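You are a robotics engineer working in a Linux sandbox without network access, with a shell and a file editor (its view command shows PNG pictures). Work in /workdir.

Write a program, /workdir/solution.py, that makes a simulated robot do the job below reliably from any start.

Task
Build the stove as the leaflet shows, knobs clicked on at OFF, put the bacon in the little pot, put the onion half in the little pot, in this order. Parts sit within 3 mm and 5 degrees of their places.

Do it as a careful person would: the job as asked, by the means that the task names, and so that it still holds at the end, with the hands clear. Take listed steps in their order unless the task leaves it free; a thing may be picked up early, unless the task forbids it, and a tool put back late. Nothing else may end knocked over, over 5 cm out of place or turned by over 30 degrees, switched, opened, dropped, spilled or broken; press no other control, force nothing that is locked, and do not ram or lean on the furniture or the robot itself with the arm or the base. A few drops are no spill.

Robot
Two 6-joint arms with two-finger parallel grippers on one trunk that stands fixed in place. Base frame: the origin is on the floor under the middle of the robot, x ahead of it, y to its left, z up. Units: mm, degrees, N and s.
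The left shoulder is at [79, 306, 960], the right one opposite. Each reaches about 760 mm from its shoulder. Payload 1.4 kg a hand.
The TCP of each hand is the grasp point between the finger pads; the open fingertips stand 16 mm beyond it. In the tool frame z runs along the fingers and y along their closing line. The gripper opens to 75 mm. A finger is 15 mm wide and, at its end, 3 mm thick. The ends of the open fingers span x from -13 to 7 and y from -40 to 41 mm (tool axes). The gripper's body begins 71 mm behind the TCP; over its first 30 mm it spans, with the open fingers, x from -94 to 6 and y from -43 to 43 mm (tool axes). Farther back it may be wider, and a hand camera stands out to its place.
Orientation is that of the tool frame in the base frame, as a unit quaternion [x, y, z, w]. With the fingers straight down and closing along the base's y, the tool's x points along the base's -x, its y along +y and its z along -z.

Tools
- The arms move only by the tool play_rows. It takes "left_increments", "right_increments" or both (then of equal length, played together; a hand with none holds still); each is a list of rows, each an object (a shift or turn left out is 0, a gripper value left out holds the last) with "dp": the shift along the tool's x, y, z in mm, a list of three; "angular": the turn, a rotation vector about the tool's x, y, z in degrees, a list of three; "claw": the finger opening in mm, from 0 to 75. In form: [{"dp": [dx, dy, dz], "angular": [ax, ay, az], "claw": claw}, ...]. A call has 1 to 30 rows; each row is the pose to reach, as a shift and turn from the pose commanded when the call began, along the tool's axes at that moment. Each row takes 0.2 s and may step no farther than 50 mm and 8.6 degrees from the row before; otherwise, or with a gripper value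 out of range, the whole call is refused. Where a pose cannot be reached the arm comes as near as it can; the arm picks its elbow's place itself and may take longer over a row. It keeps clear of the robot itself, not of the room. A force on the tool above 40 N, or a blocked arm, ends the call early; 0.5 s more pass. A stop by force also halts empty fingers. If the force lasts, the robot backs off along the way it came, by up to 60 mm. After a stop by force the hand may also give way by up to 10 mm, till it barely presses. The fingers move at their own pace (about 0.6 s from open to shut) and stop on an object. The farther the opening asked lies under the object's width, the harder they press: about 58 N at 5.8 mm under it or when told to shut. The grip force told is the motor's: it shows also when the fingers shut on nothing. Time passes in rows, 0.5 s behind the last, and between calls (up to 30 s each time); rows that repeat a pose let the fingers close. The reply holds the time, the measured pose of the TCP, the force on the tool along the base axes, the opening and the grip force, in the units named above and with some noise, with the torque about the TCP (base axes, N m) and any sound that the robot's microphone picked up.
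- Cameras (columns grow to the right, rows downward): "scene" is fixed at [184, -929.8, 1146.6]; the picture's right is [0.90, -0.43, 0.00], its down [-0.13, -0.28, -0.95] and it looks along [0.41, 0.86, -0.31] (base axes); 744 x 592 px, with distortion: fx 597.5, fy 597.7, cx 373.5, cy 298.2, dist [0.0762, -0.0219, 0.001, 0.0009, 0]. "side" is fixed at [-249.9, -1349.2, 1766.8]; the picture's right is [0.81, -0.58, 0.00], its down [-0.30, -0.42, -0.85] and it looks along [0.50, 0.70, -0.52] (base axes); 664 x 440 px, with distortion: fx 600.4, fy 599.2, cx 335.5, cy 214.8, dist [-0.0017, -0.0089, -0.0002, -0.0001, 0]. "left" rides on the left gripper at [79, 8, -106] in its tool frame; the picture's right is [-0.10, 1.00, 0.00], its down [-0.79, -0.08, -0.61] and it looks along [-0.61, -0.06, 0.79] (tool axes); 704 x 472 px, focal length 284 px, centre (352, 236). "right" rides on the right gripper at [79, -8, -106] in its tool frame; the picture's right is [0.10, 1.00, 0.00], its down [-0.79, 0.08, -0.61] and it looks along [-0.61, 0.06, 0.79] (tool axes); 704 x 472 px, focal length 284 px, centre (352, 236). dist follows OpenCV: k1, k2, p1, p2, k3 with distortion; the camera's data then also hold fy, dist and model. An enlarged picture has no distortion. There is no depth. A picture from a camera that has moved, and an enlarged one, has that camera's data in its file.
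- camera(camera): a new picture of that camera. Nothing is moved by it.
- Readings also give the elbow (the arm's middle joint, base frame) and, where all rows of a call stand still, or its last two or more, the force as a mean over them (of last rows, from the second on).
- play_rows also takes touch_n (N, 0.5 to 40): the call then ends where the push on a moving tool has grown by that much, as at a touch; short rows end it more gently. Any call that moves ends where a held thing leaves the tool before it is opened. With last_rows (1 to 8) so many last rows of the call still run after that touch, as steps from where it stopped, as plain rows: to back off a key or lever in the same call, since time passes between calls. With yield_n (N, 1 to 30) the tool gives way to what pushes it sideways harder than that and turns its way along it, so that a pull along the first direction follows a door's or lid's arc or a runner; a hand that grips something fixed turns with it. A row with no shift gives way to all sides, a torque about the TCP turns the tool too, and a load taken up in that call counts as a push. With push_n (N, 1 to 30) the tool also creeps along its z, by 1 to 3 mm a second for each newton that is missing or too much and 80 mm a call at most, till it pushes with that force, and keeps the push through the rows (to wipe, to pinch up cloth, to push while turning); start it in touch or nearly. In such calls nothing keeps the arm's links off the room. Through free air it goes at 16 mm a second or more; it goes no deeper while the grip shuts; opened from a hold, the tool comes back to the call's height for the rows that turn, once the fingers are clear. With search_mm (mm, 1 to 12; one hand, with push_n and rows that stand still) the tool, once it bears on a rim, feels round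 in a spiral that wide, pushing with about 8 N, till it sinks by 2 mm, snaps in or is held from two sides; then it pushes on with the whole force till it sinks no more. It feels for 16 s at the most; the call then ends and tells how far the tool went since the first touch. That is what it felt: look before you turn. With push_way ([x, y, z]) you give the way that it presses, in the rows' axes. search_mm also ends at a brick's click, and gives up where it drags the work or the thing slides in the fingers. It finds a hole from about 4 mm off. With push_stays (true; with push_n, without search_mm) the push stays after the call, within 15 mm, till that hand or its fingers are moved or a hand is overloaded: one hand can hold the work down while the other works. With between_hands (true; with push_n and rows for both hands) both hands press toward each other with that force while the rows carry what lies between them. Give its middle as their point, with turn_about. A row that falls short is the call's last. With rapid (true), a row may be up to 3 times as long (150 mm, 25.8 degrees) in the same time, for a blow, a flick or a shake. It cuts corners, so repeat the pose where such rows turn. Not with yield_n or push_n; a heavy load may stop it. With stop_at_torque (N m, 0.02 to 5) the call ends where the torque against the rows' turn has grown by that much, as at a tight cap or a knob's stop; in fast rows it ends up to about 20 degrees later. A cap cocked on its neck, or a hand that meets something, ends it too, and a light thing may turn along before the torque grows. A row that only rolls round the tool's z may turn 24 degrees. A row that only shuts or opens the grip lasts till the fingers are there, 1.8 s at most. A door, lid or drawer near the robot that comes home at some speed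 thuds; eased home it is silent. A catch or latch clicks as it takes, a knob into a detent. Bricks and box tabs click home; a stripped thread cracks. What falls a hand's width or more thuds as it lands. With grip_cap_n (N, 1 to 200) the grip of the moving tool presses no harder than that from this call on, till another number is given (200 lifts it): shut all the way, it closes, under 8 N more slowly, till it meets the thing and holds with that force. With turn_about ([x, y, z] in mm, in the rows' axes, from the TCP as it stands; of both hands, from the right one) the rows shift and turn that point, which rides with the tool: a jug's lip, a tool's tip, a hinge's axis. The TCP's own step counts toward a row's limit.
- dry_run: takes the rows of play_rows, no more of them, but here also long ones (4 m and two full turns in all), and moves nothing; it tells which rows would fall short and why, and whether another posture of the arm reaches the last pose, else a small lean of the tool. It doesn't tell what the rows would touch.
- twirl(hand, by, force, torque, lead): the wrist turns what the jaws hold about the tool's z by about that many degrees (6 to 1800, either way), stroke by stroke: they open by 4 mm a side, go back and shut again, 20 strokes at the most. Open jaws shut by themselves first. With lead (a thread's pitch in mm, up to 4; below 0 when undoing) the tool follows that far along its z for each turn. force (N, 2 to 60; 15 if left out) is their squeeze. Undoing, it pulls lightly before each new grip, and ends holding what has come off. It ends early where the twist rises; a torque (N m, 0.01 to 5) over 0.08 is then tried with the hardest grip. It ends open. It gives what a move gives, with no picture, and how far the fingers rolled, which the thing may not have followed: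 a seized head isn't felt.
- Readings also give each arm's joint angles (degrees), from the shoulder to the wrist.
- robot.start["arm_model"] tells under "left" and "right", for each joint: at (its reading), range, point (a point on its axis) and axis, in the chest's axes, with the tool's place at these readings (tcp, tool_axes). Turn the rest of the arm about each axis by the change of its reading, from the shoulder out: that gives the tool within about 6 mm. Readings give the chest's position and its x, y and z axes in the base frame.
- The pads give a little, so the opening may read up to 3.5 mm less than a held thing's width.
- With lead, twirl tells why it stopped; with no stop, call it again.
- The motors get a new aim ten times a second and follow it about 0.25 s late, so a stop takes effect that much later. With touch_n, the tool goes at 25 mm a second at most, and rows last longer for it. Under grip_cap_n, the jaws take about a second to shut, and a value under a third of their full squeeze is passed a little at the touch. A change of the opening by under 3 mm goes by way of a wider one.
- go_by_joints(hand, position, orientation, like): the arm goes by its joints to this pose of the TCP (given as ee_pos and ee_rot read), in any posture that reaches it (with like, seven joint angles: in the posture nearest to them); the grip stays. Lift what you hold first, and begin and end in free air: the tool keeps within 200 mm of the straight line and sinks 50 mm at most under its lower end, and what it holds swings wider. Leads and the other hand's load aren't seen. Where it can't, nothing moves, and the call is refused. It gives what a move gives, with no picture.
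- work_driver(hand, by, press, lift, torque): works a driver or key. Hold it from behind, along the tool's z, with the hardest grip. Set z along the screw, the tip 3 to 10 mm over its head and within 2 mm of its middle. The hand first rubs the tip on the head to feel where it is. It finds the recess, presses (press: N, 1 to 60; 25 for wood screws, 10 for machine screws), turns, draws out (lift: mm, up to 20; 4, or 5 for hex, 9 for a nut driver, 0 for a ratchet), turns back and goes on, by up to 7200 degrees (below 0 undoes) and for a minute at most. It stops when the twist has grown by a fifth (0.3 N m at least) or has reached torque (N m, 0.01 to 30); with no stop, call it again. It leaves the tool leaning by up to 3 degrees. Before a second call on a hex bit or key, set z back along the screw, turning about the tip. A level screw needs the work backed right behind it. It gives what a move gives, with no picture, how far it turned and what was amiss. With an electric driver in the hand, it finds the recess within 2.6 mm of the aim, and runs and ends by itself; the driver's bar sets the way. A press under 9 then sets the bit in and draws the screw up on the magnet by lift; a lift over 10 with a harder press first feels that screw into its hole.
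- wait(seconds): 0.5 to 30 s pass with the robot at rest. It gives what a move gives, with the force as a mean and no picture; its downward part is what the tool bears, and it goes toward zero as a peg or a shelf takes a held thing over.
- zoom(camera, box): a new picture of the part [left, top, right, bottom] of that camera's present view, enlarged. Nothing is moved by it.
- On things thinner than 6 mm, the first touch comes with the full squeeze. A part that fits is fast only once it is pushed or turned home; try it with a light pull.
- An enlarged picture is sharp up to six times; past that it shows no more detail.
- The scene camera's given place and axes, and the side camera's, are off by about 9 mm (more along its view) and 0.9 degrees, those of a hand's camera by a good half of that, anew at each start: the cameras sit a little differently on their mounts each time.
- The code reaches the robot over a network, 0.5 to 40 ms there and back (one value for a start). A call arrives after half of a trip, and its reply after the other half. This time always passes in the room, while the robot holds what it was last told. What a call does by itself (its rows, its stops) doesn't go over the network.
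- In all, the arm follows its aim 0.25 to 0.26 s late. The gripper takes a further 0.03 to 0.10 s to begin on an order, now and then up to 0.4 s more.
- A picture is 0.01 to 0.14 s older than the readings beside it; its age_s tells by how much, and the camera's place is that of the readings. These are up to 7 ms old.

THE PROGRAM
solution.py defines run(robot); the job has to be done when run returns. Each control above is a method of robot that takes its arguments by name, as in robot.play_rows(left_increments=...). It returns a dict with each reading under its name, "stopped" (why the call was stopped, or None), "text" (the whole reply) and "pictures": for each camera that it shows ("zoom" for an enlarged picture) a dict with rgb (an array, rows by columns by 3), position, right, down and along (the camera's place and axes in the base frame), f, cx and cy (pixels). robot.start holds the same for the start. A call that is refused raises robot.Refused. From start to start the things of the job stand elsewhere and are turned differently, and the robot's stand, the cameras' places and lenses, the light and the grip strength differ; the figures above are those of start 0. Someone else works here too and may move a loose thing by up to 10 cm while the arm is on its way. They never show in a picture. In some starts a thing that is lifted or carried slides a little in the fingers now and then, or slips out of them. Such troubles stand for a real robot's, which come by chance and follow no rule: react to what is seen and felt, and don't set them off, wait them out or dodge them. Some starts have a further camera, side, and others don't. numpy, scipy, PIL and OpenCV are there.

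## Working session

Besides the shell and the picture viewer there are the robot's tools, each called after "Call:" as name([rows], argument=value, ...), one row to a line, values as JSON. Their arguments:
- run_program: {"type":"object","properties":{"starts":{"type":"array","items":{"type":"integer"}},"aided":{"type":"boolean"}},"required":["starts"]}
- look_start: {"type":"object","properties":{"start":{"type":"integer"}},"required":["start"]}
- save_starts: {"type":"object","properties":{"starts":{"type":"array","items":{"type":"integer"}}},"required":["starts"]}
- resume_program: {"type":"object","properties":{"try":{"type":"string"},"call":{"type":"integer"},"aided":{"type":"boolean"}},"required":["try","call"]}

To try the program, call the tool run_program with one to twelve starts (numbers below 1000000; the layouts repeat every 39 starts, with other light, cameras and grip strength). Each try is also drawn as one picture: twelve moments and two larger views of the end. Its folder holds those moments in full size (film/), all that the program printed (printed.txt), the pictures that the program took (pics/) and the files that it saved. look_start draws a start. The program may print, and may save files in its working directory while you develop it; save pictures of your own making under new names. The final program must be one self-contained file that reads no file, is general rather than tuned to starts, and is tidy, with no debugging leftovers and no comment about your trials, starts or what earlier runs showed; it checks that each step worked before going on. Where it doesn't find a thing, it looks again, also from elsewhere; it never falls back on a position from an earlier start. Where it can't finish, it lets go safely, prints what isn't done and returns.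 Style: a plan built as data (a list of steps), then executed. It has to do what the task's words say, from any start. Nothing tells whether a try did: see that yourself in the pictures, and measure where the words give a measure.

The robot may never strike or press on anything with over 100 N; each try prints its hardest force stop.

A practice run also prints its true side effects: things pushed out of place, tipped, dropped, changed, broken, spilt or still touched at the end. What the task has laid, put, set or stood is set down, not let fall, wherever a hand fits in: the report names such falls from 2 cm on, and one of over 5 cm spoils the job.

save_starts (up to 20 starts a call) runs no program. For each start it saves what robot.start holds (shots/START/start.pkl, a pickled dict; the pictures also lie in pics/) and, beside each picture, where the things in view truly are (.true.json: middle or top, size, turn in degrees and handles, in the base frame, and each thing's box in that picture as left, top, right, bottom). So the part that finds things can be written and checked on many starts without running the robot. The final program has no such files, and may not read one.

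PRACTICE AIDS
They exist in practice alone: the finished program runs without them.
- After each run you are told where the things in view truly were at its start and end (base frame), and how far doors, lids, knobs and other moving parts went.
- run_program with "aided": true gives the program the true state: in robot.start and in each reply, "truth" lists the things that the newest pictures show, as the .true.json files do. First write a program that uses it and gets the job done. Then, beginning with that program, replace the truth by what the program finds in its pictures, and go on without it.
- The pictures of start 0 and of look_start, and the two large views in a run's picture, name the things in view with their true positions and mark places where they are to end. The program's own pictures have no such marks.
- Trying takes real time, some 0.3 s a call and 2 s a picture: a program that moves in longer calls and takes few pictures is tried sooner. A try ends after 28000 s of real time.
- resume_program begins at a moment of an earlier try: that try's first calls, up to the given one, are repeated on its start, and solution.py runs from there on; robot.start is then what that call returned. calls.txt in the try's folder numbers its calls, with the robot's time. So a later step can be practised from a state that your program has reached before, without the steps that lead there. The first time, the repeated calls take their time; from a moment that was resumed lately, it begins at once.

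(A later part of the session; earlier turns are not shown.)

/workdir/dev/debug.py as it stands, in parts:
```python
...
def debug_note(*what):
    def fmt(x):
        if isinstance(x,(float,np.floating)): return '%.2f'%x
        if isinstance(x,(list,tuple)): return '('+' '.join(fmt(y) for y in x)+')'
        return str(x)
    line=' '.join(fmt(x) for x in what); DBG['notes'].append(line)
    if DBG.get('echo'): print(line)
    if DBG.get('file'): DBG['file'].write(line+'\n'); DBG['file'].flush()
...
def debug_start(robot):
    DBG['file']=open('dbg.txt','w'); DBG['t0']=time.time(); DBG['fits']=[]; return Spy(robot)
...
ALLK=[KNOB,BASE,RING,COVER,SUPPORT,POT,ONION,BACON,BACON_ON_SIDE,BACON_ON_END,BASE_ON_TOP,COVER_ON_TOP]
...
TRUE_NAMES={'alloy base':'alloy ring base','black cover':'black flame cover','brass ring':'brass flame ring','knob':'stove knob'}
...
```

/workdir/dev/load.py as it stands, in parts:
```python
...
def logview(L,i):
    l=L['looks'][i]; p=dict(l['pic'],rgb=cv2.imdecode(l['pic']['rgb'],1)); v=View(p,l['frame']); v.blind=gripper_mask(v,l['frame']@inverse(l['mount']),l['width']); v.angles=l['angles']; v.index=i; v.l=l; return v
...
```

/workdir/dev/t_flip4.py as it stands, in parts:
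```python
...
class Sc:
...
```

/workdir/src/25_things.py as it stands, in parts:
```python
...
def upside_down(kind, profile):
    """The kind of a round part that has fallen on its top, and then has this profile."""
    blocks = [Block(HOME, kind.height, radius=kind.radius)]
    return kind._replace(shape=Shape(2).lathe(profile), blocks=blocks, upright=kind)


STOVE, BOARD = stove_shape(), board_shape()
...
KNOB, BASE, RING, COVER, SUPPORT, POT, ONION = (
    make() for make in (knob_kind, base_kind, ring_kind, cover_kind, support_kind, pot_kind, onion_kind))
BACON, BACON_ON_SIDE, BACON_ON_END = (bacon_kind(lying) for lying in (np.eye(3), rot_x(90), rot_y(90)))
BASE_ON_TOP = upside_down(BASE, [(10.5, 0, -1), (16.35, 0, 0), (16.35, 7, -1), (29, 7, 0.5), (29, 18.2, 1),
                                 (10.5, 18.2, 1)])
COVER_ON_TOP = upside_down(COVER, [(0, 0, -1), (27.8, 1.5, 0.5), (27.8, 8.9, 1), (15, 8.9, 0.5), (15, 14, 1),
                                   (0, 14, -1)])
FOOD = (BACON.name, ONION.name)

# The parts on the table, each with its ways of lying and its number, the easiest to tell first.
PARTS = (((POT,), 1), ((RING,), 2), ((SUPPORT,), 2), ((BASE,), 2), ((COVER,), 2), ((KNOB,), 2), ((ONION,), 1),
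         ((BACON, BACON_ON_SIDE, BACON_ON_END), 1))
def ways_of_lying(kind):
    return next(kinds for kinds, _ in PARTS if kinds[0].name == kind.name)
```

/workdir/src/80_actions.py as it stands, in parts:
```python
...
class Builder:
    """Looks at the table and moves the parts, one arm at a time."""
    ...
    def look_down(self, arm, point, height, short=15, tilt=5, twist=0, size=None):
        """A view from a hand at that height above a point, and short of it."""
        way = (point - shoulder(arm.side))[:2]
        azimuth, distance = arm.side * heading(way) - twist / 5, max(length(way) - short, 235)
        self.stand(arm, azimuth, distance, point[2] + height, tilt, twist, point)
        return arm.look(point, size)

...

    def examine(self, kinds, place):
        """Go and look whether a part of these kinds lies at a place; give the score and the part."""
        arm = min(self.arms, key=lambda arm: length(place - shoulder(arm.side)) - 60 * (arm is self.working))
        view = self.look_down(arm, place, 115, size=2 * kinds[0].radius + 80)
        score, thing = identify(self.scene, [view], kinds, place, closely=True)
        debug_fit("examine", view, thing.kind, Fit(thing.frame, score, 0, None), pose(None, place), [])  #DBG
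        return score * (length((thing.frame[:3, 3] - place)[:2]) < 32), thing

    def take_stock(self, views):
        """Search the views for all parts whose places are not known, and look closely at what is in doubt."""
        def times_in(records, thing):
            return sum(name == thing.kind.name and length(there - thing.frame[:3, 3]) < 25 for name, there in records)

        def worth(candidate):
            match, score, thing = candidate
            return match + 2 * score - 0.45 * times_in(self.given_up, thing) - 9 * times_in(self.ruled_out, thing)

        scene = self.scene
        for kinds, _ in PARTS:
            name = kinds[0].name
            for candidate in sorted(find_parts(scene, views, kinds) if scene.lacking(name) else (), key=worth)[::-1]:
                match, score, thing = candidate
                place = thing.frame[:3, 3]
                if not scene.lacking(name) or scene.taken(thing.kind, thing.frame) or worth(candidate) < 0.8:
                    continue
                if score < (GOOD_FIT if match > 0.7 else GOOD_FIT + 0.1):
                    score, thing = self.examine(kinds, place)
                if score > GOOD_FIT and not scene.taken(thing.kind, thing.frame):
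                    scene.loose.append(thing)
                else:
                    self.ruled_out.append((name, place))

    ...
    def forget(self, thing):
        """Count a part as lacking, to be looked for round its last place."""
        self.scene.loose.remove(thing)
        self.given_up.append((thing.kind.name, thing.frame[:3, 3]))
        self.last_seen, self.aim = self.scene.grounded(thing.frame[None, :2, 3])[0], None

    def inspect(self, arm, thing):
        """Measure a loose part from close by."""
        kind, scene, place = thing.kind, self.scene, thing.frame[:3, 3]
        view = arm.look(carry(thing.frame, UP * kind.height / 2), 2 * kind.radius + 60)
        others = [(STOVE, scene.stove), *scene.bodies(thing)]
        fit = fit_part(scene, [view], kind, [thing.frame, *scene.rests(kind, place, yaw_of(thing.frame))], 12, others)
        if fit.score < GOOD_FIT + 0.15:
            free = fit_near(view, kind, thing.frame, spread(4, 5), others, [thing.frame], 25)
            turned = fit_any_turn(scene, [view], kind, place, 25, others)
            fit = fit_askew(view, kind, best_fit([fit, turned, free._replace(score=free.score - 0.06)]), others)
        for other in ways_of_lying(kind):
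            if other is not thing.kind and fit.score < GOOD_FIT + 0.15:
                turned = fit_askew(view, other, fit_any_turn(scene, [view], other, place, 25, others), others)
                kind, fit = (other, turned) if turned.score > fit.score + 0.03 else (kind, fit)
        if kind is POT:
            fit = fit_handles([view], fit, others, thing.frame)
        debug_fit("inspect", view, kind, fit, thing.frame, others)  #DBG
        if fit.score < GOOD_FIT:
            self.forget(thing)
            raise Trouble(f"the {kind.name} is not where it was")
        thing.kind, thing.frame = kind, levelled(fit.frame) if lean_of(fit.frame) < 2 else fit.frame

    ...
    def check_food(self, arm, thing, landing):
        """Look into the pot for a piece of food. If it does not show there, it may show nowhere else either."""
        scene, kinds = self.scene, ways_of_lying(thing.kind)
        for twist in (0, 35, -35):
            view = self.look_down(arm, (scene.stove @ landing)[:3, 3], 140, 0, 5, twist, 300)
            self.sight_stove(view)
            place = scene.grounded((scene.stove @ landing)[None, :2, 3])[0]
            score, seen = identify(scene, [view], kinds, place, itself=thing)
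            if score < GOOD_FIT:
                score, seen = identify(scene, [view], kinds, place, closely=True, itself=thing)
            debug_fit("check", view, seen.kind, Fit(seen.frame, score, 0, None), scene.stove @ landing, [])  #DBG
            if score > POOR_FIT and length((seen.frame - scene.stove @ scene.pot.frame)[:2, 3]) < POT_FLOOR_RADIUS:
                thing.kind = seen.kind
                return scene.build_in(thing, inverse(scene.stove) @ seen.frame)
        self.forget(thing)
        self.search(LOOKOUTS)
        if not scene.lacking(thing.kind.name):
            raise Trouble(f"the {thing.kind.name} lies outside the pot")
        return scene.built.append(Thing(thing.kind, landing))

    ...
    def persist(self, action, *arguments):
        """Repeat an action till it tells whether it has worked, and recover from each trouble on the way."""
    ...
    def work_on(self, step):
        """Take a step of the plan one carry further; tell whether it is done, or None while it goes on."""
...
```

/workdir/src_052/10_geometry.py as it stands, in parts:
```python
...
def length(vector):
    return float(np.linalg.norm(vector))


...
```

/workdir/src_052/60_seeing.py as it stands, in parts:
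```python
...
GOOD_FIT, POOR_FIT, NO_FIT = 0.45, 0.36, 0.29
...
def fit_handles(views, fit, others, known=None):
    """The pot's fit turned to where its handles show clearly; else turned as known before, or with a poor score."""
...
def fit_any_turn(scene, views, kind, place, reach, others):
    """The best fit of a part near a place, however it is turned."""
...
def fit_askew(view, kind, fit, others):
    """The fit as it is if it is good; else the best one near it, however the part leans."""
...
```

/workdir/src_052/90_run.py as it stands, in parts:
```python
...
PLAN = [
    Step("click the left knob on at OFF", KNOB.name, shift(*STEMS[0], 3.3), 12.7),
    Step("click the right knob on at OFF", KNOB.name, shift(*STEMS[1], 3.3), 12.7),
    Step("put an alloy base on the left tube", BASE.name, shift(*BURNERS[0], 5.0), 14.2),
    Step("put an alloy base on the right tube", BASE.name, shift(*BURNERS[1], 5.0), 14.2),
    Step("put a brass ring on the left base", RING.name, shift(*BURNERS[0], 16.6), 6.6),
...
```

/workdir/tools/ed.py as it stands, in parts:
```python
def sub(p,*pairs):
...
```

```bash
cd /workdir/tools && python - <<'EOF'
from ed import sub
sub('25_things.py',
 (("COVER_ON_TOP = upside_down(COVER","FOOD = (BACON.name"),
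  """COVER_ON_TOP = upside_down(COVER, [(0, 0, -1), (27.8, 1.5, 0.5), (27.8, 8.9, 0.5), (16.4, 8.9, 0.5), (16.4, 12.5, 1),
                                   (15, 14, 1), (0, 14, -1)])
"""),
 (("PARTS = (((POT,), 1)",None),
  """PARTS = (((POT,), 1), ((RING,), 2), ((SUPPORT,), 2), ((BASE, BASE_ON_TOP), 2), ((COVER, COVER_ON_TOP), 2), ((KNOB,), 2),
         ((ONION,), 1), ((BACON, BACON_ON_SIDE, BACON_ON_END), 1))

"""))
sub('80_actions.py',
 ('''    def examine(self, kinds, place):''','''    def ways_of_lying(self, name):
        """The kinds as which a part may lie; upside down only if one of that name has been lost."""
        lost = any(other == name for other, _ in self.given_up)
        return [kind for kinds, _ in PARTS for kind in kinds if kind.name == name and (lost or not kind.upright)]

    def examine(self, kinds, place):'''),
 ('''        for kinds, _ in PARTS:
            name = kinds[0].name
''','''        for name in (kinds[0].name for kinds, _ in PARTS):
            kinds = self.ways_of_lying(name)
'''),
 (('        for other in ways_of_lying(kind):','        if kind is POT:\n            fit = fit_handles([view], fit, others, thing.frame)'),
 '''        for other in self.ways_of_lying(kind.name):
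            if other is not thing.kind and (fit.score < GOOD_FIT + 0.15 or other.upright or thing.kind.upright):
                turned = fit_askew(view, other, fit_any_turn(scene, [view], other, place, 25, others), others)
                if turned.score > GOOD_FIT and (turned.score - 0.25) * turned.count > (fit.score - 0.22) * fit.count:
                    kind, fit = other, turned
'''),
 ('self.scene, ways_of_lying(thing.kind)','self.scene, self.ways_of_lying(thing.kind.name)'))
EOF
cd /workdir; grep -n "ways_of_lying" src/*.py; tail -8 src/25_things.py; echo ---; head -5 src/30_vision_core.py; ls dev/t_flip*; cat dev/t_flip6.py | head -40
```

```text
src/80_actions.py:156:    def ways_of_lying(self, name):
src/80_actions.py:180:            kinds = self.ways_of_lying(name)
src/80_actions.py:219:        for other in self.ways_of_lying(kind.name):
src/80_actions.py:448:        scene, kinds = self.scene, self.ways_of_lying(thing.kind.name)
COVER_ON_TOP = upside_down(COVER, [(0, 0, -1), (27.8, 1.5, 0.5), (27.8, 8.9, 0.5), (16.4, 8.9, 0.5), (16.4, 12.5, 1),
                                   (15, 14, 1), (0, 14, -1)])
FOOD = (BACON.name, ONION.name)

# The parts on the table, each with its ways of lying and its number, the easiest to tell first.
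PARTS = (((POT,), 1), ((RING,), 2), ((SUPPORT,), 2), ((BASE, BASE_ON_TOP), 2), ((COVER, COVER_ON_TOP), 2), ((KNOB,), 2),
         ((ONION,), 1), ((BACON, BACON_ON_SIDE, BACON_ON_END), 1))

---
# ---------------------------------------------------------------- fitting shapes to pictures

class View:
    """A picture with its camera. frame is the camera's pose: x right, y down, z along the view."""

dev/t_flip0.py
dev/t_flip1.py
dev/t_flip2.py
dev/t_flip3.py
dev/t_flip4.py
dev/t_flip5.py
dev/t_flip6.py
dev/t_flip7.py
exec(open('/workdir/dev/t_flip4.py').read().split("if __name__")[0])
C=[s for s in S if s['name']==COVER.name and (s['run'],s['i'])!=('053_start0',23)]
for s in C:
    s['v']=logview(s['L'],s['i']); s['o']=[((ALLK[:10]+[None])[i].shape if i<10 else STOVE,f) for i,f in s['others']]
    s['u']=fit_part(Sc(s['frame']),[s['v']],COVER,[s['frame']],25 if s.get('rough') else 8,s['o'],2)
P={'a':[[(0,0,-1),(27.8,1.5,0.5),(27.8,8.9,1),(16.4,8.9,0.5),(16.4,12.5,0.5),(15,14,1),(0,14,-1)],
   [(0,0,-1),(27.8,1.5,0.5),(27.8,8.9,0.5),(16.4,8.9,1),(16.4,12.5,0),(15,14,1),(0,14,-1)]],
 'b':[[(0,0,-1),(27.8,1.5,0.5),(27.8,8.9,0.5),(16.4,8.9,0.5),(16.4,12.5,1),(15,14,1),(0,14,-1)],
   [(0,0,-1),(27.8,1.5,0.5),(27.8,8.9,0.5),(16.4,8.9,-1),(16.4,12.5,1),(15,14,1),(0,14,-1)]]}[sys.argv[1]]
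for p in P:
    k=COVER_ON_TOP._replace(shape=Shape(2).lathe(p)); R=[]
    for s in C:
        f=fit_part(Sc(s['frame']),[s['v']],k,[s['frame']],25 if s.get('rough') else 8,s['o'],2); u=s['u']
        R.append((s['flipped'],(f.score*f.count-u.score*u.count)/(f.count-u.count),f.score))
    print(p); print(' fl',np.sort([r[1] for r in R if r[0]]),min(r[2] for r in R if r[0])); print(' up',np.sort([r[1] for r in R if not r[0]])[::-1][:12])
```

```bash
cd /workdir; cat dev/t_flip4.py; cat src/90_run.py | head -3; cat -A src/25_things.py | tail -4; head -3 src/30_vision_core.py
```

```text
exec(open('/workdir/dev/load.py').read())
S=pickle.load(open('/tmp/flip3.pkl','rb'))
class Sc:
    def __init__(s,f): s.f=f
    def rests(s,kind,place,yaw): return [pose(s.f[:3,:3],(*place[:2],s.f[2,3]))]
def table(name,U,F):
    R=[]
    for s in S:
        if s['name']!=name: continue
        if 'v' not in s: s['v']=logview(s['L'],s['i'])
        v=s['v']; others=[((ALLK[:10]+[None])[i].shape if i<10 else STOVE,f) for i,f in s['others']]
        f=[fit_part(Sc(s['frame']),[v],k,[s['frame']],25 if s.get('rough') else 8,others,2) for k in (U,F)]
        el=np.degrees(np.arcsin(unit(v.frame[:3,3]-s['frame'][:3,3])[2]))
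        R.append((s['flipped'],f[0].score,f[1].score,f[0].count,f[1].count,el,s['run'],s['i']))
    for fl in (True,False):
        r=sorted([x for x in R if x[0]==fl],key=lambda x:(x[2]-x[1])*(1 if fl else -1))
        print(name,'flipped' if fl else 'upright',len(r),'median up/fl',np.median([x[1:3] for x in r],0))
        for x in r[:12 if fl else 6]: print('   up %.2f fl %.2f n %d %d el %.0f %s #%d'%x[1:])
if __name__=='__main__':
    table(*{'b':(BASE.name,BASE,BASE_ON_TOP),'c':(COVER.name,COVER,COVER_ON_TOP)}[sys.argv[1]])
# ---------------------------------------------------------------- the plan

# seat is the part's pose on the stove (None: in the pot); entry is how high above it the part meets its guide.
# The parts on the table, each with its ways of lying and its number, the easiest to tell first.$
PARTS = (((POT,), 1), ((RING,), 2), ((SUPPORT,), 2), ((BASE, BASE_ON_TOP), 2), ((COVER, COVER_ON_TOP), 2), ((KNOB,), 2),$
         ((ONION,), 1), ((BACON, BACON_ON_SIDE, BACON_ON_END), 1))$
$
# ---------------------------------------------------------------- fitting shapes to pictures

class View:
```

```bash
cd /workdir; for f in src/*.py; do echo "$f: $(tail -c 30 $f | cat -A | tail -3 | tr '\n' ' ')"; done; cat > dev/t_flip8.py <<'EOF'
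exec(open('/workdir/dev/t_flip4.py').read().split("if __name__")[0])
name={'b':BASE.name,'c':COVER.name}[sys.argv[1]]
U,F={'b':(BASE,BASE_ON_TOP),'c':(COVER,COVER_ON_TOP)}[sys.argv[1]]
R=[]
for s in S:
    if s['name']!=name or (s['run'],s['i'])==('053_start0',23): continue
    v=logview(s['L'],s['i']); o=[((ALLK[:10]+[None])[i].shape if i<10 else STOVE,f) for i,f in s['others']]
    u,f=[fit_askew(v,k,fit_any_turn(Sc(s['frame']),[v],k,s['frame'][:3,3],25,o),o) for k in (U,F)]
    to_f=f.score>GOOD_FIT and (f.score-.25)*f.count>(u.score-.22)*u.count
    to_u=u.score>GOOD_FIT and (u.score-.25)*u.count>(f.score-.22)*f.count
    R.append((s['flipped'],to_f,to_u))
    if to_f!=s['flipped'] or to_u==s['flipped']: print(s['run'],s['i'],s['flipped'],'u %.2f/%d f %.2f/%d'%(u.score,u.count,f.score,f.count),to_f,to_u,flush=True)
print(Counter(R))
EOF
export OMP_NUM_THREADS=1 OPENBLAS_NUM_THREADS=1; (timeout 400 python dev/t_flip8.py b > /tmp/b.txt 2>&1 &) ; timeout 400 python dev/t_flip8.py c; sleep 5; cat /tmp/b.txt
```

```text
src/00_head.py: l.transform import Rotation$ $ $ 
src/10_geometry.py: , max(-1.0, frame[2, 2]))))$ $ $ 
src/20_shapes_core.py:     return hides$ $ $ 
src/25_things.py: _ON_SIDE, BACON_ON_END), 1))$ $ 
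src/30_vision_core.py:  result: -result[0])[:keep]$ $ $ 
src/35_colours.py: [i, j])) for k, i, j in tops]$ 
src/40_kinematics.py: t) - points)).sum(1) / 1000$ $ $ 
src/45_gripper.py: 0)] + [(-95, 0, -180, 45)])$ $ $ 
src/50_arm.py:         return view$ $ $ 
src/55_scene.py:         return spots[free]$ $ $ 
src/60_seeing.py:     return found$ $ $ 
src/70_planning.py:     return leg$ $ $ 
src/80_actions.py:         return True$ $ $ 
src/90_run.py: rint("not done:", step.words)$ 
Counter({(False, np.False_, np.True_): 124, (True, np.True_, np.False_): 11})
Counter({(False, np.False_, np.True_): 108, (True, np.True_, np.False_): 10})
```

```bash
cd /workdir; echo >> src/25_things.py; head -3 src/40_kinematics.py | cat -A | cut -c1-60; cat > dev/x_flip2.py <<'EOF'
def _truth(b,thing,tag):
    v=b.look_down(b.working,thing.frame[:3,3],115,size=140); T=v.truth
    if isinstance(T,dict): T=T.get('things',T)
    c=[t for t in T or [] if t['name']==TRUE_NAMES[thing.kind.name] and 'centre' in t]
    if c:
        t=min(c,key=lambda t:length((np.array(t['centre'])-thing.frame[:3,3])[:2])); debug_note('RESULT',tag,thing.kind.name,'#%d'%v.index,t['centre'],t['tilt'],thing.frame[:3,3])
    else: debug_note('RESULT',tag,'none')
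def _turn(b,thing,step,tag):
    first=thing.kind
    def one():
        if thing not in b.scene.loose: return False
        b.begun=thing; b.work_on(step)
        return True if thing.kind is not first else None
    keep=b.ways_of_lying; b.ways_of_lying=lambda name: [k for k in keep(name) if name!=first.name or first is not thing.kind]or[first]
    ok=b.persist(one); b.ways_of_lying=keep
    if ok: _truth(b,thing,tag)
    return ok
def _run(robot):
    robot=debug_start(robot); b=Builder(robot); sc=b.scene
    if not b.persist(b.survey): return
    mode=int(abs(robot.start['left_ee_pos'][0])*10)
    for n,(K,F,steps) in enumerate(((BASE,BASE_ON_TOP,PLAN[2:6]),(COVER,COVER_ON_TOP,PLAN[6:8]))):
        P=K._replace(upright=F); ALLK.append(P)
        thing=sorted((t for t in sc.loose if t.kind is K),key=lambda t:t.frame[0,3])[(mode//4+n)%2]; thing.kind=P
        ok=_turn(b,thing,steps[0],'to flipped'); b.begun=None
        thing.kind=K
        if thing in sc.loose:
            if (mode+n)%2: b.forget(thing); debug_note('MODE forget')
            else: b.given_up.append((K.name,np.zeros(3))); debug_note('MODE inspect')
        for step in steps:
            debug_note('RESULT',step.words,b.persist(b.work_on,step))
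    b.persist(b.retire)
EOF
python tools/build.py dev/x_flip2.py
```

```text
# ----------------------------------------------------------
$
SIDES = {"left": 1, "right": -1}$
2394 lines
```

Call:
run_program(starts=[0,2,9,11,23,6,29,15], aided=true)

```text
start 0: the program ran to its end; ended at 623 s after 292 calls; force stops 0; side effects: none; picture: runs/054_start0/film.png
truly, at the start (base frame, mm): table stove middle [632.0, 75.0, 775.0], turned -88.0 degrees; alloy ring base middle [485.0, 305.0, 758.0], turned -90.0 degrees; brass flame ring middle [456.0, 82.0, 746.0], turned -32.0 degrees; black flame cover middle [498.0, -145.0, 756.0], turned 89.0 degrees; pan support middle [478.0, 448.0, 774.0], turned -69.0 degrees; alloy ring base middle [466.0, 210.0, 749.0], turned 96.0 degrees; brass flame ring middle [465.0, -63.0, 746.0], turned 143.0 degrees; black flame cover middle [605.0, -153.0, 756.0], turned 65.0 degrees; pan support middle [670.0, 448.0, 774.0], turned -45.0 degrees; little pot middle [693.0, -379.0, 776.0], turned 139.0 degrees; stove knob middle [449.0, -246.0, 762.0], turned 13.0 degrees; stove knob middle [525.0, -262.0, 762.0], turned 9.0 degrees; bacon middle [417.0, -318.0, 758.0], turned 14.0 degrees; little pot top [693.0, -375.0, 752.0], turned -41.0 degrees; onion half middle [541.0, -363.0, 763.0], turned -166.0 degrees; stove grate board middle [600.0, 390.0, 759.0], turned -90.0 degrees
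truly, at the end (base frame, mm): table stove middle [632.0, 75.0, 775.0], turned -88.0 degrees; alloy ring base middle [657.0, 158.0, 806.0], turned -99.0 degrees; brass flame ring middle [662.0, -5.0, 815.0], turned -60.0 degrees; black flame cover middle [662.0, -5.0, 823.0], turned 149.0 degrees; pan support middle [478.0, 448.0, 774.0], turned -68.0 degrees; alloy ring base middle [662.0, -5.0, 806.0], turned 66.0 degrees; brass flame ring middle [656.0, 158.0, 815.0], turned 175.0 degrees; black flame cover middle [656.0, 158.0, 823.0], turned 98.0 degrees; pan support middle [670.0, 448.0, 774.0], turned -45.0 degrees; little pot middle [693.0, -379.0, 776.0], turned 139.0 degrees; stove knob middle [449.0, -246.0, 762.0], turned 13.0 degrees; stove knob middle [525.0, -262.0, 762.0], turned 9.0 degrees; bacon middle [417.0, -318.0, 758.0], turned 14.0 degrees; little pot top [693.0, -375.0, 752.0], turned -41.0 degrees; onion half middle [541.0, -363.0, 763.0], turned -166.0 degrees; stove grate board middle [600.0, 390.0, 759.0], turned -90.0 degrees
the black cover is not where it was

start 2: the program ran to its end; ended at 693 s after 357 calls; force stops 0; side effects: none; picture: runs/054_start2/film.png
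truly, at the start (base frame, mm): table stove middle [418.0, 173.0, 775.0], turned 93.0 degrees; alloy ring base middle [285.0, 405.0, 758.0], turned -90.0 degrees; brass flame ring middle [513.0, 398.0, 755.0], turned -46.0 degrees; black flame cover middle [235.0, -198.0, 755.0], turned -121.0 degrees; pan support middle [282.0, 549.0, 774.0], turned -175.0 degrees; alloy ring base middle [377.0, 405.0, 758.0], turned -90.0 degrees; brass flame ring middle [237.0, 158.0, 746.0], turned -59.0 degrees; black flame cover middle [462.0, -48.0, 756.0], turned -90.0 degrees; pan support middle [470.0, 548.0, 774.0], turned -45.0 degrees; little pot middle [468.0, -188.0, 777.0], turned -90.0 degrees; stove knob middle [232.0, -117.0, 760.0], turned 58.0 degrees; stove knob middle [343.0, -128.0, 762.0], turned -90.0 degrees; bacon middle [258.0, -317.0, 753.0], turned -105.0 degrees; little pot top [468.0, -188.0, 753.0], turned 90.0 degrees; onion half middle [350.0, -266.0, 763.0], turned -143.0 degrees; stove grate board middle [400.0, 490.0, 759.0], turned -90.0 degrees
truly, at the end (base frame, mm): table stove middle [418.0, 173.0, 775.0], turned 93.0 degrees; alloy ring base middle [385.0, 254.0, 806.0], turned -156.0 degrees; brass flame ring middle [394.0, 90.0, 815.0], turned -82.0 degrees; black flame cover middle [385.0, 254.0, 823.0], turned -141.0 degrees; pan support middle [282.0, 549.0, 774.0], turned -175.0 degrees; alloy ring base middle [395.0, 90.0, 806.0], turned -148.0 degrees; brass flame ring middle [385.0, 254.0, 815.0], turned -55.0 degrees; black flame cover middle [393.0, 90.0, 823.0], turned -64.0 degrees; pan support middle [470.0, 548.0, 774.0], turned -45.0 degrees; little pot middle [468.0, -188.0, 777.0], turned -90.0 degrees; stove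 knob middle [231.0, -117.0, 760.0], turned 58.0 degrees; stove knob middle [343.0, -128.0, 762.0], turned -90.0 degrees; bacon middle [258.0, -317.0, 753.0], turned -105.0 degrees; little pot top [468.0, -188.0, 753.0], turned 90.0 degrees; onion half middle [350.0, -266.0, 763.0], turned -143.0 degrees; stove grate board middle [400.0, 490.0, 759.0], turned -90.0 degrees
the left arm cannot move: it found no way there; nothing moved
the left arm did not get there: stopped in row 9 (left hand): the held thing left the tool; the commanded pose is now the measured one
the black cover does not sit right
the black cover does not sit right
the black cover does not sit right

start 9: the program ran to its end; ended at 357 s after 170 calls; force stops 0; side effects: none; picture: runs/054_start9/film.png
truly, at the start (base frame, mm): table stove middle [485.0, 125.0, 775.0], turned -90.0 degrees; alloy ring base middle [335.0, 355.0, 758.0], turned -90.0 degrees; brass flame ring middle [512.0, 338.0, 755.0], turned -78.0 degrees; black flame cover middle [573.0, -109.0, 756.0], turned 26.0 degrees; pan support middle [326.0, 568.0, 771.0], turned 88.0 degrees; alloy ring base middle [289.0, 219.0, 749.0], turned 130.0 degrees; brass flame ring middle [271.0, -97.0, 746.0], turned -165.0 degrees; black flame cover middle [320.0, 55.0, 747.0], turned -156.0 degrees; pan support middle [520.0, 498.0, 774.0], turned -45.0 degrees; little pot middle [540.0, -246.0, 777.0], turned -89.0 degrees; stove knob middle [251.0, -255.0, 753.0], turned 69.0 degrees; stove knob middle [410.0, -100.0, 762.0], turned 64.0 degrees; bacon middle [342.0, -247.0, 762.0], turned -143.0 degrees; little pot top [540.0, -246.0, 753.0], turned 91.0 degrees; onion half middle [417.0, -249.0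, 763.0], turned -3.0 degrees; little pot board middle [471.0, -199.0, 759.0], turned -89.0 degrees
truly, at the end (base frame, mm): table stove middle [485.0, 125.0, 775.0], turned -90.0 degrees; alloy ring base middle [513.0, 43.0, 806.0], turned -129.0 degrees; brass flame ring middle [513.0, 43.0, 815.0], turned -98.0 degrees; black flame cover middle [512.0, 43.0, 823.0], turned 34.0 degrees; pan support middle [326.0, 568.0, 771.0], turned 88.0 degrees; alloy ring base middle [512.0, 207.0, 806.0], turned 177.0 degrees; brass flame ring middle [513.0, 207.0, 815.0], turned -65.0 degrees; black flame cover middle [513.0, 207.0, 823.0], turned -126.0 degrees; pan support middle [520.0, 498.0, 774.0], turned -45.0 degrees; little pot middle [540.0, -246.0, 777.0], turned -89.0 degrees; stove knob middle [251.0, -255.0, 753.0], turned 69.0 degrees; stove knob middle [410.0, -100.0, 762.0], turned 64.0 degrees; bacon middle [342.0, -247.0, 762.0], turned -143.0 degrees; little pot top [540.0, -246.0, 753.0], turned 91.0 degrees; onion half middle [417.0, -249.0, 763.0], turned -3.0 degrees; stove grate board middle [450.0, 440.0, 759.0], turned -90.0 degrees
the right arm did not get there: stopped in row 11 (right hand): the held thing left the tool; the commanded pose is now the measured one
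the left arm did not get there: stopped in row 9 (left hand): the held thing left the tool; the commanded pose is now the measured one
the black cover is not where it was

start 11: the program ran to its end; ended at 513 s after 250 calls; force stops 0; side effects: none; picture: runs/054_start11/film.png
truly, at the start (base frame, mm): table stove middle [435.0, 275.0, 775.0], turned -90.0 degrees; alloy ring base middle [228.0, 430.0, 749.0], turned -135.0 degrees; brass flame ring middle [391.0, 495.0, 755.0], turned -46.0 degrees; black flame cover middle [461.0, 30.0, 756.0], turned 143.0 degrees; pan support middle [283.0, 681.0, 774.0], turned 109.0 degrees; alloy ring base middle [264.0, 307.0, 749.0], turned 143.0 degrees; brass flame ring middle [282.0, 52.0, 755.0], turned -90.0 degrees; black flame cover middle [261.0, 149.0, 747.0], turned 157.0 degrees; pan support middle [470.0, 648.0, 774.0], turned -45.0 degrees; little pot middle [481.0, -139.0, 777.0], turned -166.0 degrees; stove knob middle [247.0, -49.0, 762.0], turned -123.0 degrees; stove knob middle [343.0, -28.0, 762.0], turned -90.0 degrees; bacon middle [263.0, -188.0, 758.0], turned -13.0 degrees; little pot top [481.0, -139.0, 753.0], turned 14.0 degrees; onion half middle [348.0, -115.0, 763.0], turned -90.0 degrees; little pot board middle [400.0, -40.0, 759.0], turned -90.0 degrees
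truly, at the end (base frame, mm): table stove middle [435.0, 275.0, 775.0], turned -90.0 degrees; alloy ring base middle [463.0, 194.0, 806.0], turned 145.0 degrees; brass flame ring middle [463.0, 193.0, 815.0], turned -86.0 degrees; black flame cover middle [462.0, 357.0, 823.0], turned -168.0 degrees; pan support middle [283.0, 681.0, 774.0], turned 109.0 degrees; alloy ring base middle [462.0, 357.0, 806.0], turned -168.0 degrees; brass flame ring middle [462.0, 357.0, 815.0], turned -31.0 degrees; black flame cover middle [463.0, 193.0, 823.0], turned -115.0 degrees; pan support middle [470.0, 648.0, 774.0], turned -45.0 degrees; little pot middle [481.0, -139.0, 777.0], turned -166.0 degrees; stove knob middle [247.0, -49.0, 762.0], turned -123.0 degrees; stove knob middle [343.0, -28.0, 762.0], turned -90.0 degrees; bacon middle [263.0, -188.0, 758.0], turned -13.0 degrees; little pot top [481.0, -139.0, 753.0], turned 14.0 degrees; onion half middle [348.0, -115.0, 763.0], turned -90.0 degrees; stove grate board middle [400.0, 590.0, 759.0], turned -90.0 degrees

start 23: the program ran to its end; ended at 538 s after 269 calls; force stops 0; side effects: none; picture: runs/054_start23/film.png
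truly, at the start (base frame, mm): table stove middle [435.0, 125.0, 775.0], turned -90.0 degrees; alloy ring base middle [282.0, 56.0, 749.0], turned -8.0 degrees; brass flame ring middle [395.0, 342.0, 755.0], turned -13.0 degrees; black flame cover middle [265.0, 187.0, 747.0], turned 134.0 degrees; pan support middle [292.0, 555.0, 773.0], turned 105.0 degrees; alloy ring base middle [233.0, 316.0, 756.0], turned 30.0 degrees; brass flame ring middle [350.0, -122.0, 755.0], turned 87.0 degrees; black flame cover middle [513.0, -106.0, 756.0], turned 147.0 degrees; pan support middle [471.0, 499.0, 774.0], turned -45.0 degrees; little pot middle [475.0, -290.0, 777.0], turned -70.0 degrees; stove knob middle [275.0, -178.0, 762.0], turned -90.0 degrees; stove knob middle [343.0, -178.0, 762.0], turned -90.0 degrees; bacon middle [225.0, -240.0, 759.0], turned 34.0 degrees; little pot top [475.0, -290.0, 753.0], turned 110.0 degrees; onion half middle [326.0, -311.0, 763.0], turned 95.0 degrees; stove grate board middle [402.0, 441.0, 759.0], turned -90.0 degrees
truly, at the end (base frame, mm): table stove middle [435.0, 125.0, 775.0], turned -90.0 degrees; alloy ring base middle [462.0, 207.0, 806.0], turned 62.0 degrees; brass flame ring middle [462.0, 44.0, 815.0], turned -53.0 degrees; black flame cover middle [462.0, 45.0, 823.0], turned 104.0 degrees; pan support middle [292.0, 555.0, 773.0], turned 104.0 degrees; alloy ring base middle [463.0, 44.0, 806.0], turned 17.0 degrees; brass flame ring middle [462.0, 207.0, 815.0], turned 137.0 degrees; black flame cover middle [462.0, 207.0, 823.0], turned 75.0 degrees; pan support middle [471.0, 499.0, 774.0], turned -45.0 degrees; little pot middle [475.0, -290.0, 777.0], turned -70.0 degrees; stove knob middle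 [275.0, -178.0, 762.0], turned -90.0 degrees; stove knob middle [343.0, -178.0, 762.0], turned -90.0 degrees; bacon middle [225.0, -240.0, 759.0], turned 34.0 degrees; little pot top [475.0, -290.0, 753.0], turned 110.0 degrees; onion half middle [326.0, -311.0, 763.0], turned 95.0 degrees; stove grate board middle [402.0, 441.0, 759.0], turned -90.0 degrees

start 6: the program ran to its end; ended at 574 s after 269 calls; force stops 0; side effects: none; picture: runs/054_start6/film.png
truly, at the start (base frame, mm): table stove middle [585.0, 125.0, 775.0], turned -90.0 degrees; alloy ring base middle [404.0, 451.0, 758.0], turned 175.0 degrees; brass flame ring middle [413.0, 199.0, 746.0], turned -123.0 degrees; black flame cover middle [416.0, -35.0, 749.0], turned -51.0 degrees; pan support middle [418.0, 571.0, 771.0], turned 88.0 degrees; alloy ring base middle [464.0, 363.0, 758.0], turned -62.0 degrees; brass flame ring middle [401.0, 89.0, 746.0], turned -81.0 degrees; black flame cover middle [556.0, -386.0, 747.0], turned 111.0 degrees; pan support middle [612.0, 589.0, 772.0], turned 38.0 degrees; little pot middle [627.0, -240.0, 777.0], turned -109.0 degrees; stove knob middle [365.0, -121.0, 753.0], turned 94.0 degrees; stove knob middle [510.0, -132.0, 762.0], turned -160.0 degrees; bacon middle [375.0, -297.0, 759.0], turned 34.0 degrees; little pot top [627.0, -240.0, 753.0], turned 71.0 degrees; onion half middle [408.0, -204.0, 763.0], turned -107.0 degrees; little pot board middle [550.0, -190.0, 759.0], turned -90.0 degrees
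truly, at the end (base frame, mm): table stove middle [585.0, 125.0, 775.0], turned -90.0 degrees; alloy ring base middle [613.0, 42.0, 806.0], turned 124.0 degrees; brass flame ring middle [613.0, 42.0, 815.0], turned -124.0 degrees; black flame cover middle [613.0, 207.0, 823.0], turned 73.0 degrees; pan support middle [418.0, 571.0, 771.0], turned 88.0 degrees; alloy ring base middle [613.0, 206.0, 806.0], turned -101.0 degrees; brass flame ring middle [613.0, 206.0, 815.0], turned -62.0 degrees; black flame cover middle [613.0, 41.0, 823.0], turned 130.0 degrees; pan support middle [612.0, 589.0, 772.0], turned 38.0 degrees; little pot middle [627.0, -240.0, 777.0], turned -110.0 degrees; stove knob middle [365.0, -121.0, 753.0], turned 94.0 degrees; stove knob middle [510.0, -132.0, 762.0], turned -160.0 degrees; bacon middle [374.0, -297.0, 759.0], turned 34.0 degrees; little pot top [627.0, -240.0, 753.0], turned 70.0 degrees; onion half middle [408.0, -204.0, 763.0], turned -107.0 degrees; stove grate board middle [550.0, 440.0, 759.0], turned -90.0 degrees
truly, parts that move: green mailer front wall turns from 90 (shut) to 0 (open) degrees: 0 at the start, 0 to 0 on the way, 0 at the end

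start 29: the program ran to its end; ended at 637 s after 305 calls; force stops 0; side effects: none; picture: runs/054_start29/film.png
truly, at the start (base frame, mm): table stove middle [635.0, 75.0, 775.0], turned -90.0 degrees; alloy ring base middle [450.0, 326.0, 758.0], turned -7.0 degrees; brass flame ring middle [579.0, 300.0, 755.0], turned 20.0 degrees; black flame cover middle [543.0, -151.0, 756.0], turned 177.0 degrees; pan support middle [494.0, 527.0, 772.0], turned 85.0 degrees; alloy ring base middle [477.0, 226.0, 749.0], turned -2.0 degrees; brass flame ring middle [469.0, 12.0, 746.0], turned 96.0 degrees; black flame cover middle [433.0, -161.0, 753.0], turned -103.0 degrees; pan support middle [670.0, 448.0, 774.0], turned -45.0 degrees; little pot middle [673.0, -291.0, 777.0], turned -89.0 degrees; stove knob middle [402.0, -262.0, 753.0], turned 65.0 degrees; stove knob middle [531.0, -241.0, 762.0], turned -50.0 degrees; bacon middle [491.0, -392.0, 758.0], turned -13.0 degrees; little pot top [673.0, -291.0, 753.0], turned 91.0 degrees; onion half middle [562.0, -361.0, 763.0], turned -38.0 degrees; stove grate board middle [600.0, 390.0, 759.0], turned -90.0 degrees
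truly, at the end (base frame, mm): table stove middle [635.0, 75.0, 775.0], turned -90.0 degrees; alloy ring base middle [663.0, 157.0, 806.0], turned -28.0 degrees; brass flame ring middle [662.0, -7.0, 815.0], turned -10.0 degrees; black flame cover middle [661.0, -7.0, 823.0], turned -173.0 degrees; pan support middle [494.0, 527.0, 772.0], turned 85.0 degrees; alloy ring base middle [662.0, -7.0, 806.0], turned 17.0 degrees; brass flame ring middle [663.0, 156.0, 815.0], turned 114.0 degrees; black flame cover middle [663.0, 157.0, 823.0], turned 26.0 degrees; pan support middle [670.0, 448.0, 774.0], turned -45.0 degrees; little pot middle [673.0, -291.0, 777.0], turned -89.0 degrees; stove knob middle [402.0, -262.0, 753.0], turned 65.0 degrees; stove knob middle [531.0, -241.0, 762.0], turned -50.0 degrees; bacon middle [491.0, -392.0, 758.0], turned -13.0 degrees; little pot top [673.0, -291.0, 753.0], turned 91.0 degrees; onion half middle [562.0, -361.0, 763.0], turned -38.0 degrees; stove grate board middle [600.0, 390.0, 759.0], turned -90.0 degrees
the fingers did not get round the black cover

start 15: the program ran to its end; ended at 552 s after 261 calls; force stops 0; side effects: none; picture: runs/054_start15/film.png
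truly, at the start (base frame, mm): table stove middle [485.0, 225.0, 775.0], turned -90.0 degrees; alloy ring base middle [353.0, 511.0, 758.0], turned -96.0 degrees; brass flame ring middle [572.0, 437.0, 755.0], turned 118.0 degrees; black flame cover middle [302.0, 146.0, 747.0], turned 104.0 degrees; pan support middle [354.0, 630.0, 774.0], turned -178.0 degrees; alloy ring base middle [427.0, 455.0, 758.0], turned -90.0 degrees; brass flame ring middle [314.0, 303.0, 746.0], turned 30.0 degrees; black flame cover middle [551.0, 2.0, 756.0], turned -62.0 degrees; pan support middle [520.0, 696.0, 771.0], turned -14.0 degrees; little pot middle [518.0, -138.0, 777.0], turned -90.0 degrees; stove knob middle [273.0, 44.0, 753.0], turned 9.0 degrees; stove knob middle [413.0, -12.0, 762.0], turned 18.0 degrees; bacon middle [299.0, -148.0, 762.0], turned 92.0 degrees; little pot top [518.0, -138.0, 753.0], turned 90.0 degrees; onion half middle [401.0, -100.0, 763.0], turned -75.0 degrees; stove grate board middle [450.0, 540.0, 759.0], turned -90.0 degrees
truly, at the end (base frame, mm): table stove middle [485.0, 225.0, 775.0], turned -90.0 degrees; alloy ring base middle [513.0, 143.0, 806.0], turned -147.0 degrees; brass flame ring middle [514.0, 143.0, 815.0], turned 99.0 degrees; black flame cover middle [512.0, 307.0, 823.0], turned 154.0 degrees; pan support middle [354.0, 630.0, 774.0], turned -178.0 degrees; alloy ring base middle [512.0, 307.0, 806.0], turned -159.0 degrees; brass flame ring middle [512.0, 307.0, 815.0], turned 50.0 degrees; black flame cover middle [514.0, 143.0, 823.0], turned -170.0 degrees; pan support middle [520.0, 696.0, 771.0], turned -14.0 degrees; little pot middle [518.0, -138.0, 777.0], turned -90.0 degrees; stove knob middle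 [273.0, 44.0, 753.0], turned 9.0 degrees; stove knob middle [413.0, -12.0, 762.0], turned 18.0 degrees; bacon middle [299.0, -148.0, 762.0], turned 92.0 degrees; little pot top [518.0, -138.0, 753.0], turned 90.0 degrees; onion half middle [401.0, -100.0, 763.0], turned -74.0 degrees; stove grate board middle [450.0, 540.0, 759.0], turned -90.0 degrees
```

```bash
cd /workdir; for s in 0 2 9 11 23 6 29 15; do echo "== $s"; grep -E "RESULT|MODE|TROUBLE" runs/054_start$s/dbg.txt | grep -v "RESULT put.*True" | cut -c1-150; done
```

```text
== 0
RESULT to flipped alloy base #17 (430.00 163.00 749.00) 180 [446.3  161.32 741.08]
MODE forget
RESULT to flipped black cover #39 (431.00 -79.00 747.00) 180 [447.91 -69.53 742.12]
MODE inspect
TROUBLE the black cover is not where it was
== 2
RESULT to flipped alloy base #18 (351.00 446.00 758.00) 180 [325.6  450.64 757.92]
MODE inspect
TROUBLE the left arm cannot move: it found no way there; nothing moved
RESULT to flipped black cover #38 (301.00 -183.00 756.00) 180 [ 292.5  -172.82  757.34]
MODE forget
TROUBLE the left arm did not get there: stopped in row 9 (left hand): the held thing left the tool; the commanded pose is now the measured one
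TROUBLE the black cover does not sit right
TROUBLE the black cover does not sit right
TROUBLE the black cover does not sit right
== 9
TROUBLE the right arm did not get there: stopped in row 11 (right hand): the held thing left the tool; the commanded pose is now the measured one
TROUBLE the left arm did not get there: stopped in row 9 (left hand): the held thing left the tool; the commanded pose is now the measured one
TROUBLE the black cover is not where it was
== 11
RESULT to flipped alloy base #19 (283.00 517.00 758.00) 180 [290.68 516.38 746.85]
MODE inspect
RESULT to flipped black cover #37 (256.00 126.00 747.00) 180 [264.68 118.02 737.28]
MODE forget
== 23
RESULT to flipped alloy base #20 (329.00 376.00 758.00) 180 [323.75 371.34 750.14]
MODE forget
RESULT to flipped black cover #39 (329.00 372.00 756.00) 180 [323.58 369.92 750.14]
MODE inspect
== 6
RESULT to flipped alloy base #20 (388.00 286.00 750.00) 176 [381.99 279.18 738.7 ]
MODE inspect
RESULT to flipped black cover #38 (376.00 213.00 747.00) 180 [375.11 210.17 741.46]
MODE forget
== 29
RESULT to flipped alloy base #19 (431.00 -67.00 749.00) 180 [435.17 -81.81 742.32]
MODE forget
TROUBLE the fingers did not get round the black cover
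RESULT to flipped black cover #42 (430.00 189.00 747.00) 180 [435.24 179.12 743.48]
MODE inspect
== 15
RESULT to flipped alloy base #18 (411.00 523.00 758.00) 180 [392.26 528.06 752.47]
MODE forget
RESULT to flipped black cover #37 (369.00 -165.00 756.00) 180 [ 358.19 -162.99  752.59]
MODE inspect
```

```bash
cd /workdir; grep -n -B8 -A8 "cannot move" runs/054_start2/dbg.txt | cut -c1-220; echo; grep -n -A70 "held thing left" runs/054_start2/dbg.txt | grep -vE "candidate|line up|kept/slid" | cut -c1-200 | head -70
```

```text
166-   REPLY stopped in row 2 (left hand): the arm was blocked; the commanded pose is now the measured one (stopped in row 2 (left hand): the arm was blocked; the commanded pose is now the measured one) (stops so far)
167-   REPLY stopped in row 1 (left hand): the arm was blocked; the commanded pose is now the measured one (stopped in row 1 (left hand): the arm was blocked; the commanded pose is now the measured one) (stops so far)
168-   line up [ 0.    1.29  0.   -0.65  0.05  0.  ]
169-   REPLY stopped in row 2 (left hand): the arm was blocked; the commanded pose is now the measured one (stopped in row 2 (left hand): the arm was blocked; the commanded pose is now the measured one) (stops so far)
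170-   REPLY stopped in row 1 (left hand): the arm was blocked; the commanded pose is now the measured one (stopped in row 1 (left hand): the arm was blocked; the commanded pose is now the measured one) (stops so far)
171-   line up [ 0.    1.29  0.   -0.15  0.06  0.  ]
172-   lowered [-0.81  1.   -2.66  0.51  0.52 -0.1 ] (-0.80 0.90 0.70)
173-   REPLY None (left hand out of reach, approached as far as the arm can: row 12 (row 12: the arm would meet the robot's body; short by 2.0 mm and 4.0 degrees)) (stops so far)
174:TROUBLE the left arm cannot move: it found no way there; nothing moved
175-STEP put a black cover on the left ring 395.04
176- leg black cover right 11.05 tilt 53.00 final True [ 44.65  52.14  92.72  67.17 111.25 -16.12] [ 36.06  58.7   80.19  79.33  96.14 -25.29]
177-   inspect #36 black cover 0.66 71 [ 6.46 -1.87  0.25 -0.23  0.09 -1.93] lean 90.07 z 783.61
178- leg black cover right 8.17 tilt 53.00 final True [ 43.15  53.45  90.24  68.76 111.13 -15.67] [ 36.06  58.7   80.19  79.33  96.14 -25.29]
179-   take miss [ 2.05  1.69 -1.07  0.2  -0.23  0.4 ]
180-   take miss [ 1.18  0.88 -0.06 -0.06  0.05  0.39]
181-   gripped 54.80 56 59.90 [-0.15 -0.37  0.3  -0.53  0.55  0.39]
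182-   kept/slid 0.65 60.96 0.73 74.92 1.46

256:   REPLY stopped in row 9 (left hand): the held thing left the tool; the commanded pose is now the measured one (stopped in row 9 (left hand): the held thing left the tool; the commanded pose is n
257:TROUBLE the left arm did not get there: stopped in row 9 (left hand): the held thing left the tool; the commanded pose is now the measured one
258-STEP put a black cover on the right ring 558.35
263- leg black cover left 6.60 tilt 8.00 final True [-36.42  21.05 130.68  22.08  94.27  33.19] [  5.36  14.52 120.22  39.57  94.81  39.59]
264-   inspect #53 black cover 0.88 114 [-0.57 -2.35 -1.38 -0.66  0.39 -0.  ] lean 0.70 z 755.69
265- leg black cover left 5.62 tilt 8.00 final True [-36.01  20.77 130.91  22.33  94.46  33.57] [  5.35  14.29 119.99  40.02  94.81  39.59]
266-   take miss [ 0.25  0.17  0.92 -0.1  -0.01 -0.11]
267-   gripped 54.50 56 60.10 [ 0.28  0.1   0.83 -0.1  -0.01 -0.13]
269-   in hand #54 black cover 0.79 83 [ 0.25 -0.02 -0.02  0.12  0.51 -0.03] lean 0.52 z 848.49
270-   stove 0.56 730.81 [-1.13 -0.53 -0.31 -0.32  0.29 -0.05]
272-   lowered [ 1.06 -0.09  3.67 -0.1  -0.45 -0.12] (-4.70 0.10 4.50)
273-   lowered [ 1.04 -0.17  3.35 -0.08  0.07 -0.12] (-2.70 0.40 5.30)
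275-   in hand #55 black cover 0.78 83 [ 0.05  0.03 -0.08  0.15 -0.01 -0.05] lean 0.56 z 848.81
276-   stove 0.55 721.83 [-0.98 -1.05  1.73 -0.22  0.19 -0.11]
278-   lowered [-1.85 -0.51 -0.59 -0.07  0.41 -0.25] (-2.50 0.70 1.30)
279-   stove 0.59 598.54 [ 0.31 -0.1   0.98  0.09  0.12  0.17]
280-   check #56 black cover 0.86 114 [ 0.44  2.08  0.75  1.24  0.13 -0.  ] lean 1.24 z 823.93
281-      TRUE black cover [0.67 1.71] z 823.00 yaw 0.00 tilt 0
282-   stove 0.62 849.91 [ 0.12 -0.98  1.06  0.    0.09 -0.01]
283-   check #57 black cover 0.84 115 [0.37 1.74 0.44 0.7  0.35 0.  ] lean 0.78 z 823.79
284-      TRUE black cover [0.67 1.71] z 823.00 yaw 0.00 tilt 0
285-   stove 0.67 586.10 [ 0.37 -0.5   0.22 -0.04 -0.33 -0.  ]
286-   check #58 black cover 0.75 115 [ 0.74  1.75  0.94  1.1  -0.82  0.  ] lean 1.38 z 824.11
287-      TRUE black cover [0.67 1.71] z 823.00 yaw 0.00 tilt 0
288-TROUBLE the black cover does not sit right
289-STEP put a black cover on the right ring 605.25
290- leg black cover left 5.51 tilt 0.00 final True [  2.77  20.8  112.42  48.63  90.54  37.34] [  2.53  20.32 113.43  46.9   89.87  37.1 ]
291-   inspect #59 black cover 0.85 113 [ 0.62 -1.61 -1.8  -0.84 -0.93  0.  ] lean 0.26 z 823.17
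292- leg black cover left 3.35 tilt 0.00 final True [  2.66  20.03 113.84  46.78  89.87  37.23] [  2.53  20.32 113.43  46.9   89.87  37.1 ]
293-   take miss [-0.06 -0.18  0.59  0.05  0.04 -0.1 ]
294-   gripped 54.60 56 60.20 [ 0.03 -0.08  0.47  0.04  0.01 -0.15]
296-   in hand #60 black cover 0.76 83 [ 0.21  0.14  0.52  0.65 -0.12  0.01] lean 0.46 z 848.86
297-   stove 0.57 662.77 [-0.93 -0.05 -0.42 -0.12  0.33  0.01]
299-   lowered [ 1.13  0.05  3.61  0.05 -0.41 -0.  ] (-2.40 0.70 4.50)
300-   lowered [1.14 0.05 2.93 0.08 0.14 0.  ] (-2.70 0.80 6.20)
301-   stove 0.62 689.30 [-0.44 -0.72  1.43 -0.12  0.25  0.07]
302-   check #61 black cover 0.80 111 [ 0.94 -1.39  4.72 -4.11 -0.49 -0.03] lean 4.14 z 827.91
303-      TRUE black cover [ 0.51 -1.28] z 827.00 yaw 0.00 tilt 7
304-   stove 0.61 886.29 [ 0.59  0.03  0.52  0.19 -0.01  0.03]
305-   check #62 black cover 0.82 114 [ 1.06 -1.2   4.4  -5.09 -1.06  0.01] lean 5.20 z 827.77
306-      TRUE black cover [ 0.51 -1.28] z 827.00 yaw 0.00 tilt 7
307-TROUBLE the black cover does not sit right
308-STEP put a black cover on the right ring 634.75
309- leg black cover left 5.45 tilt 0.00 final True [  3.35  15.22 118.19  42.39  91.67  37.93] [  2.54  20.32 113.38  47.01  89.93  37.14]
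310-   inspect #63 black cover 0.63 113 [-0.36 -1.27 -0.63 -0.79  2.52 -0.12] lean 2.56 z 827.98
311- leg black cover left 3.31 tilt 0.00 final True [  3.05  17.57 115.54  45.16  90.73  37.54] [  2.54  20.32 113.38  47.01  89.93  37.14]
312-   take miss [ 0.08 -0.07  0.86  0.   -0.13 -0.38]
313-   gripped 54.60 56 59.90 [ 0.04 -0.21  0.36 -0.   -0.19 -0.47]
315-   in hand #64 black cover 0.86 84 [-1.61 -0.17  3.12  1.04 -6.35  0.17] lean 6.02 z 846.25
316-   stove 0.57 654.26 [-0.71 -0.06 -0.37 -0.14  0.22 -0.06]
319-   lowered [ 2.2   0.24  2.73 -0.04 -0.56 -0.1 ] (-3.50 -0.10 2.80)
320-   lowered [ 2.23  0.23  2.55 -0.04  0.05 -0.1 ] (-3.20 -0.40 5.80)
321-   stove 0.61 746.42 [-0.02  0.1   1.03  0.14  0.32  0.15]
322-   check #65 black cover 0.84 109 [ 0.38 -1.74  4.16 -6.07 -1.45  0.07] lean 6.24 z 827.50
323-      TRUE black cover [ 0.51 -1.28] z 827.00 yaw 0.00 tilt 7
324-   stove 0.61 887.80 [ 0.86 -0.07  0.87  0.16 -0.07  0.01]
325-   check #66 black cover 0.81 115 [ 0.   -1.32  4.27 -5.19  0.74 -0.01] lean 5.24 z 827.77
326-      TRUE black cover [ 0.51 -1.28] z 827.00 yaw 0.00 tilt 7
327-TROUBLE the black cover does not sit right
```

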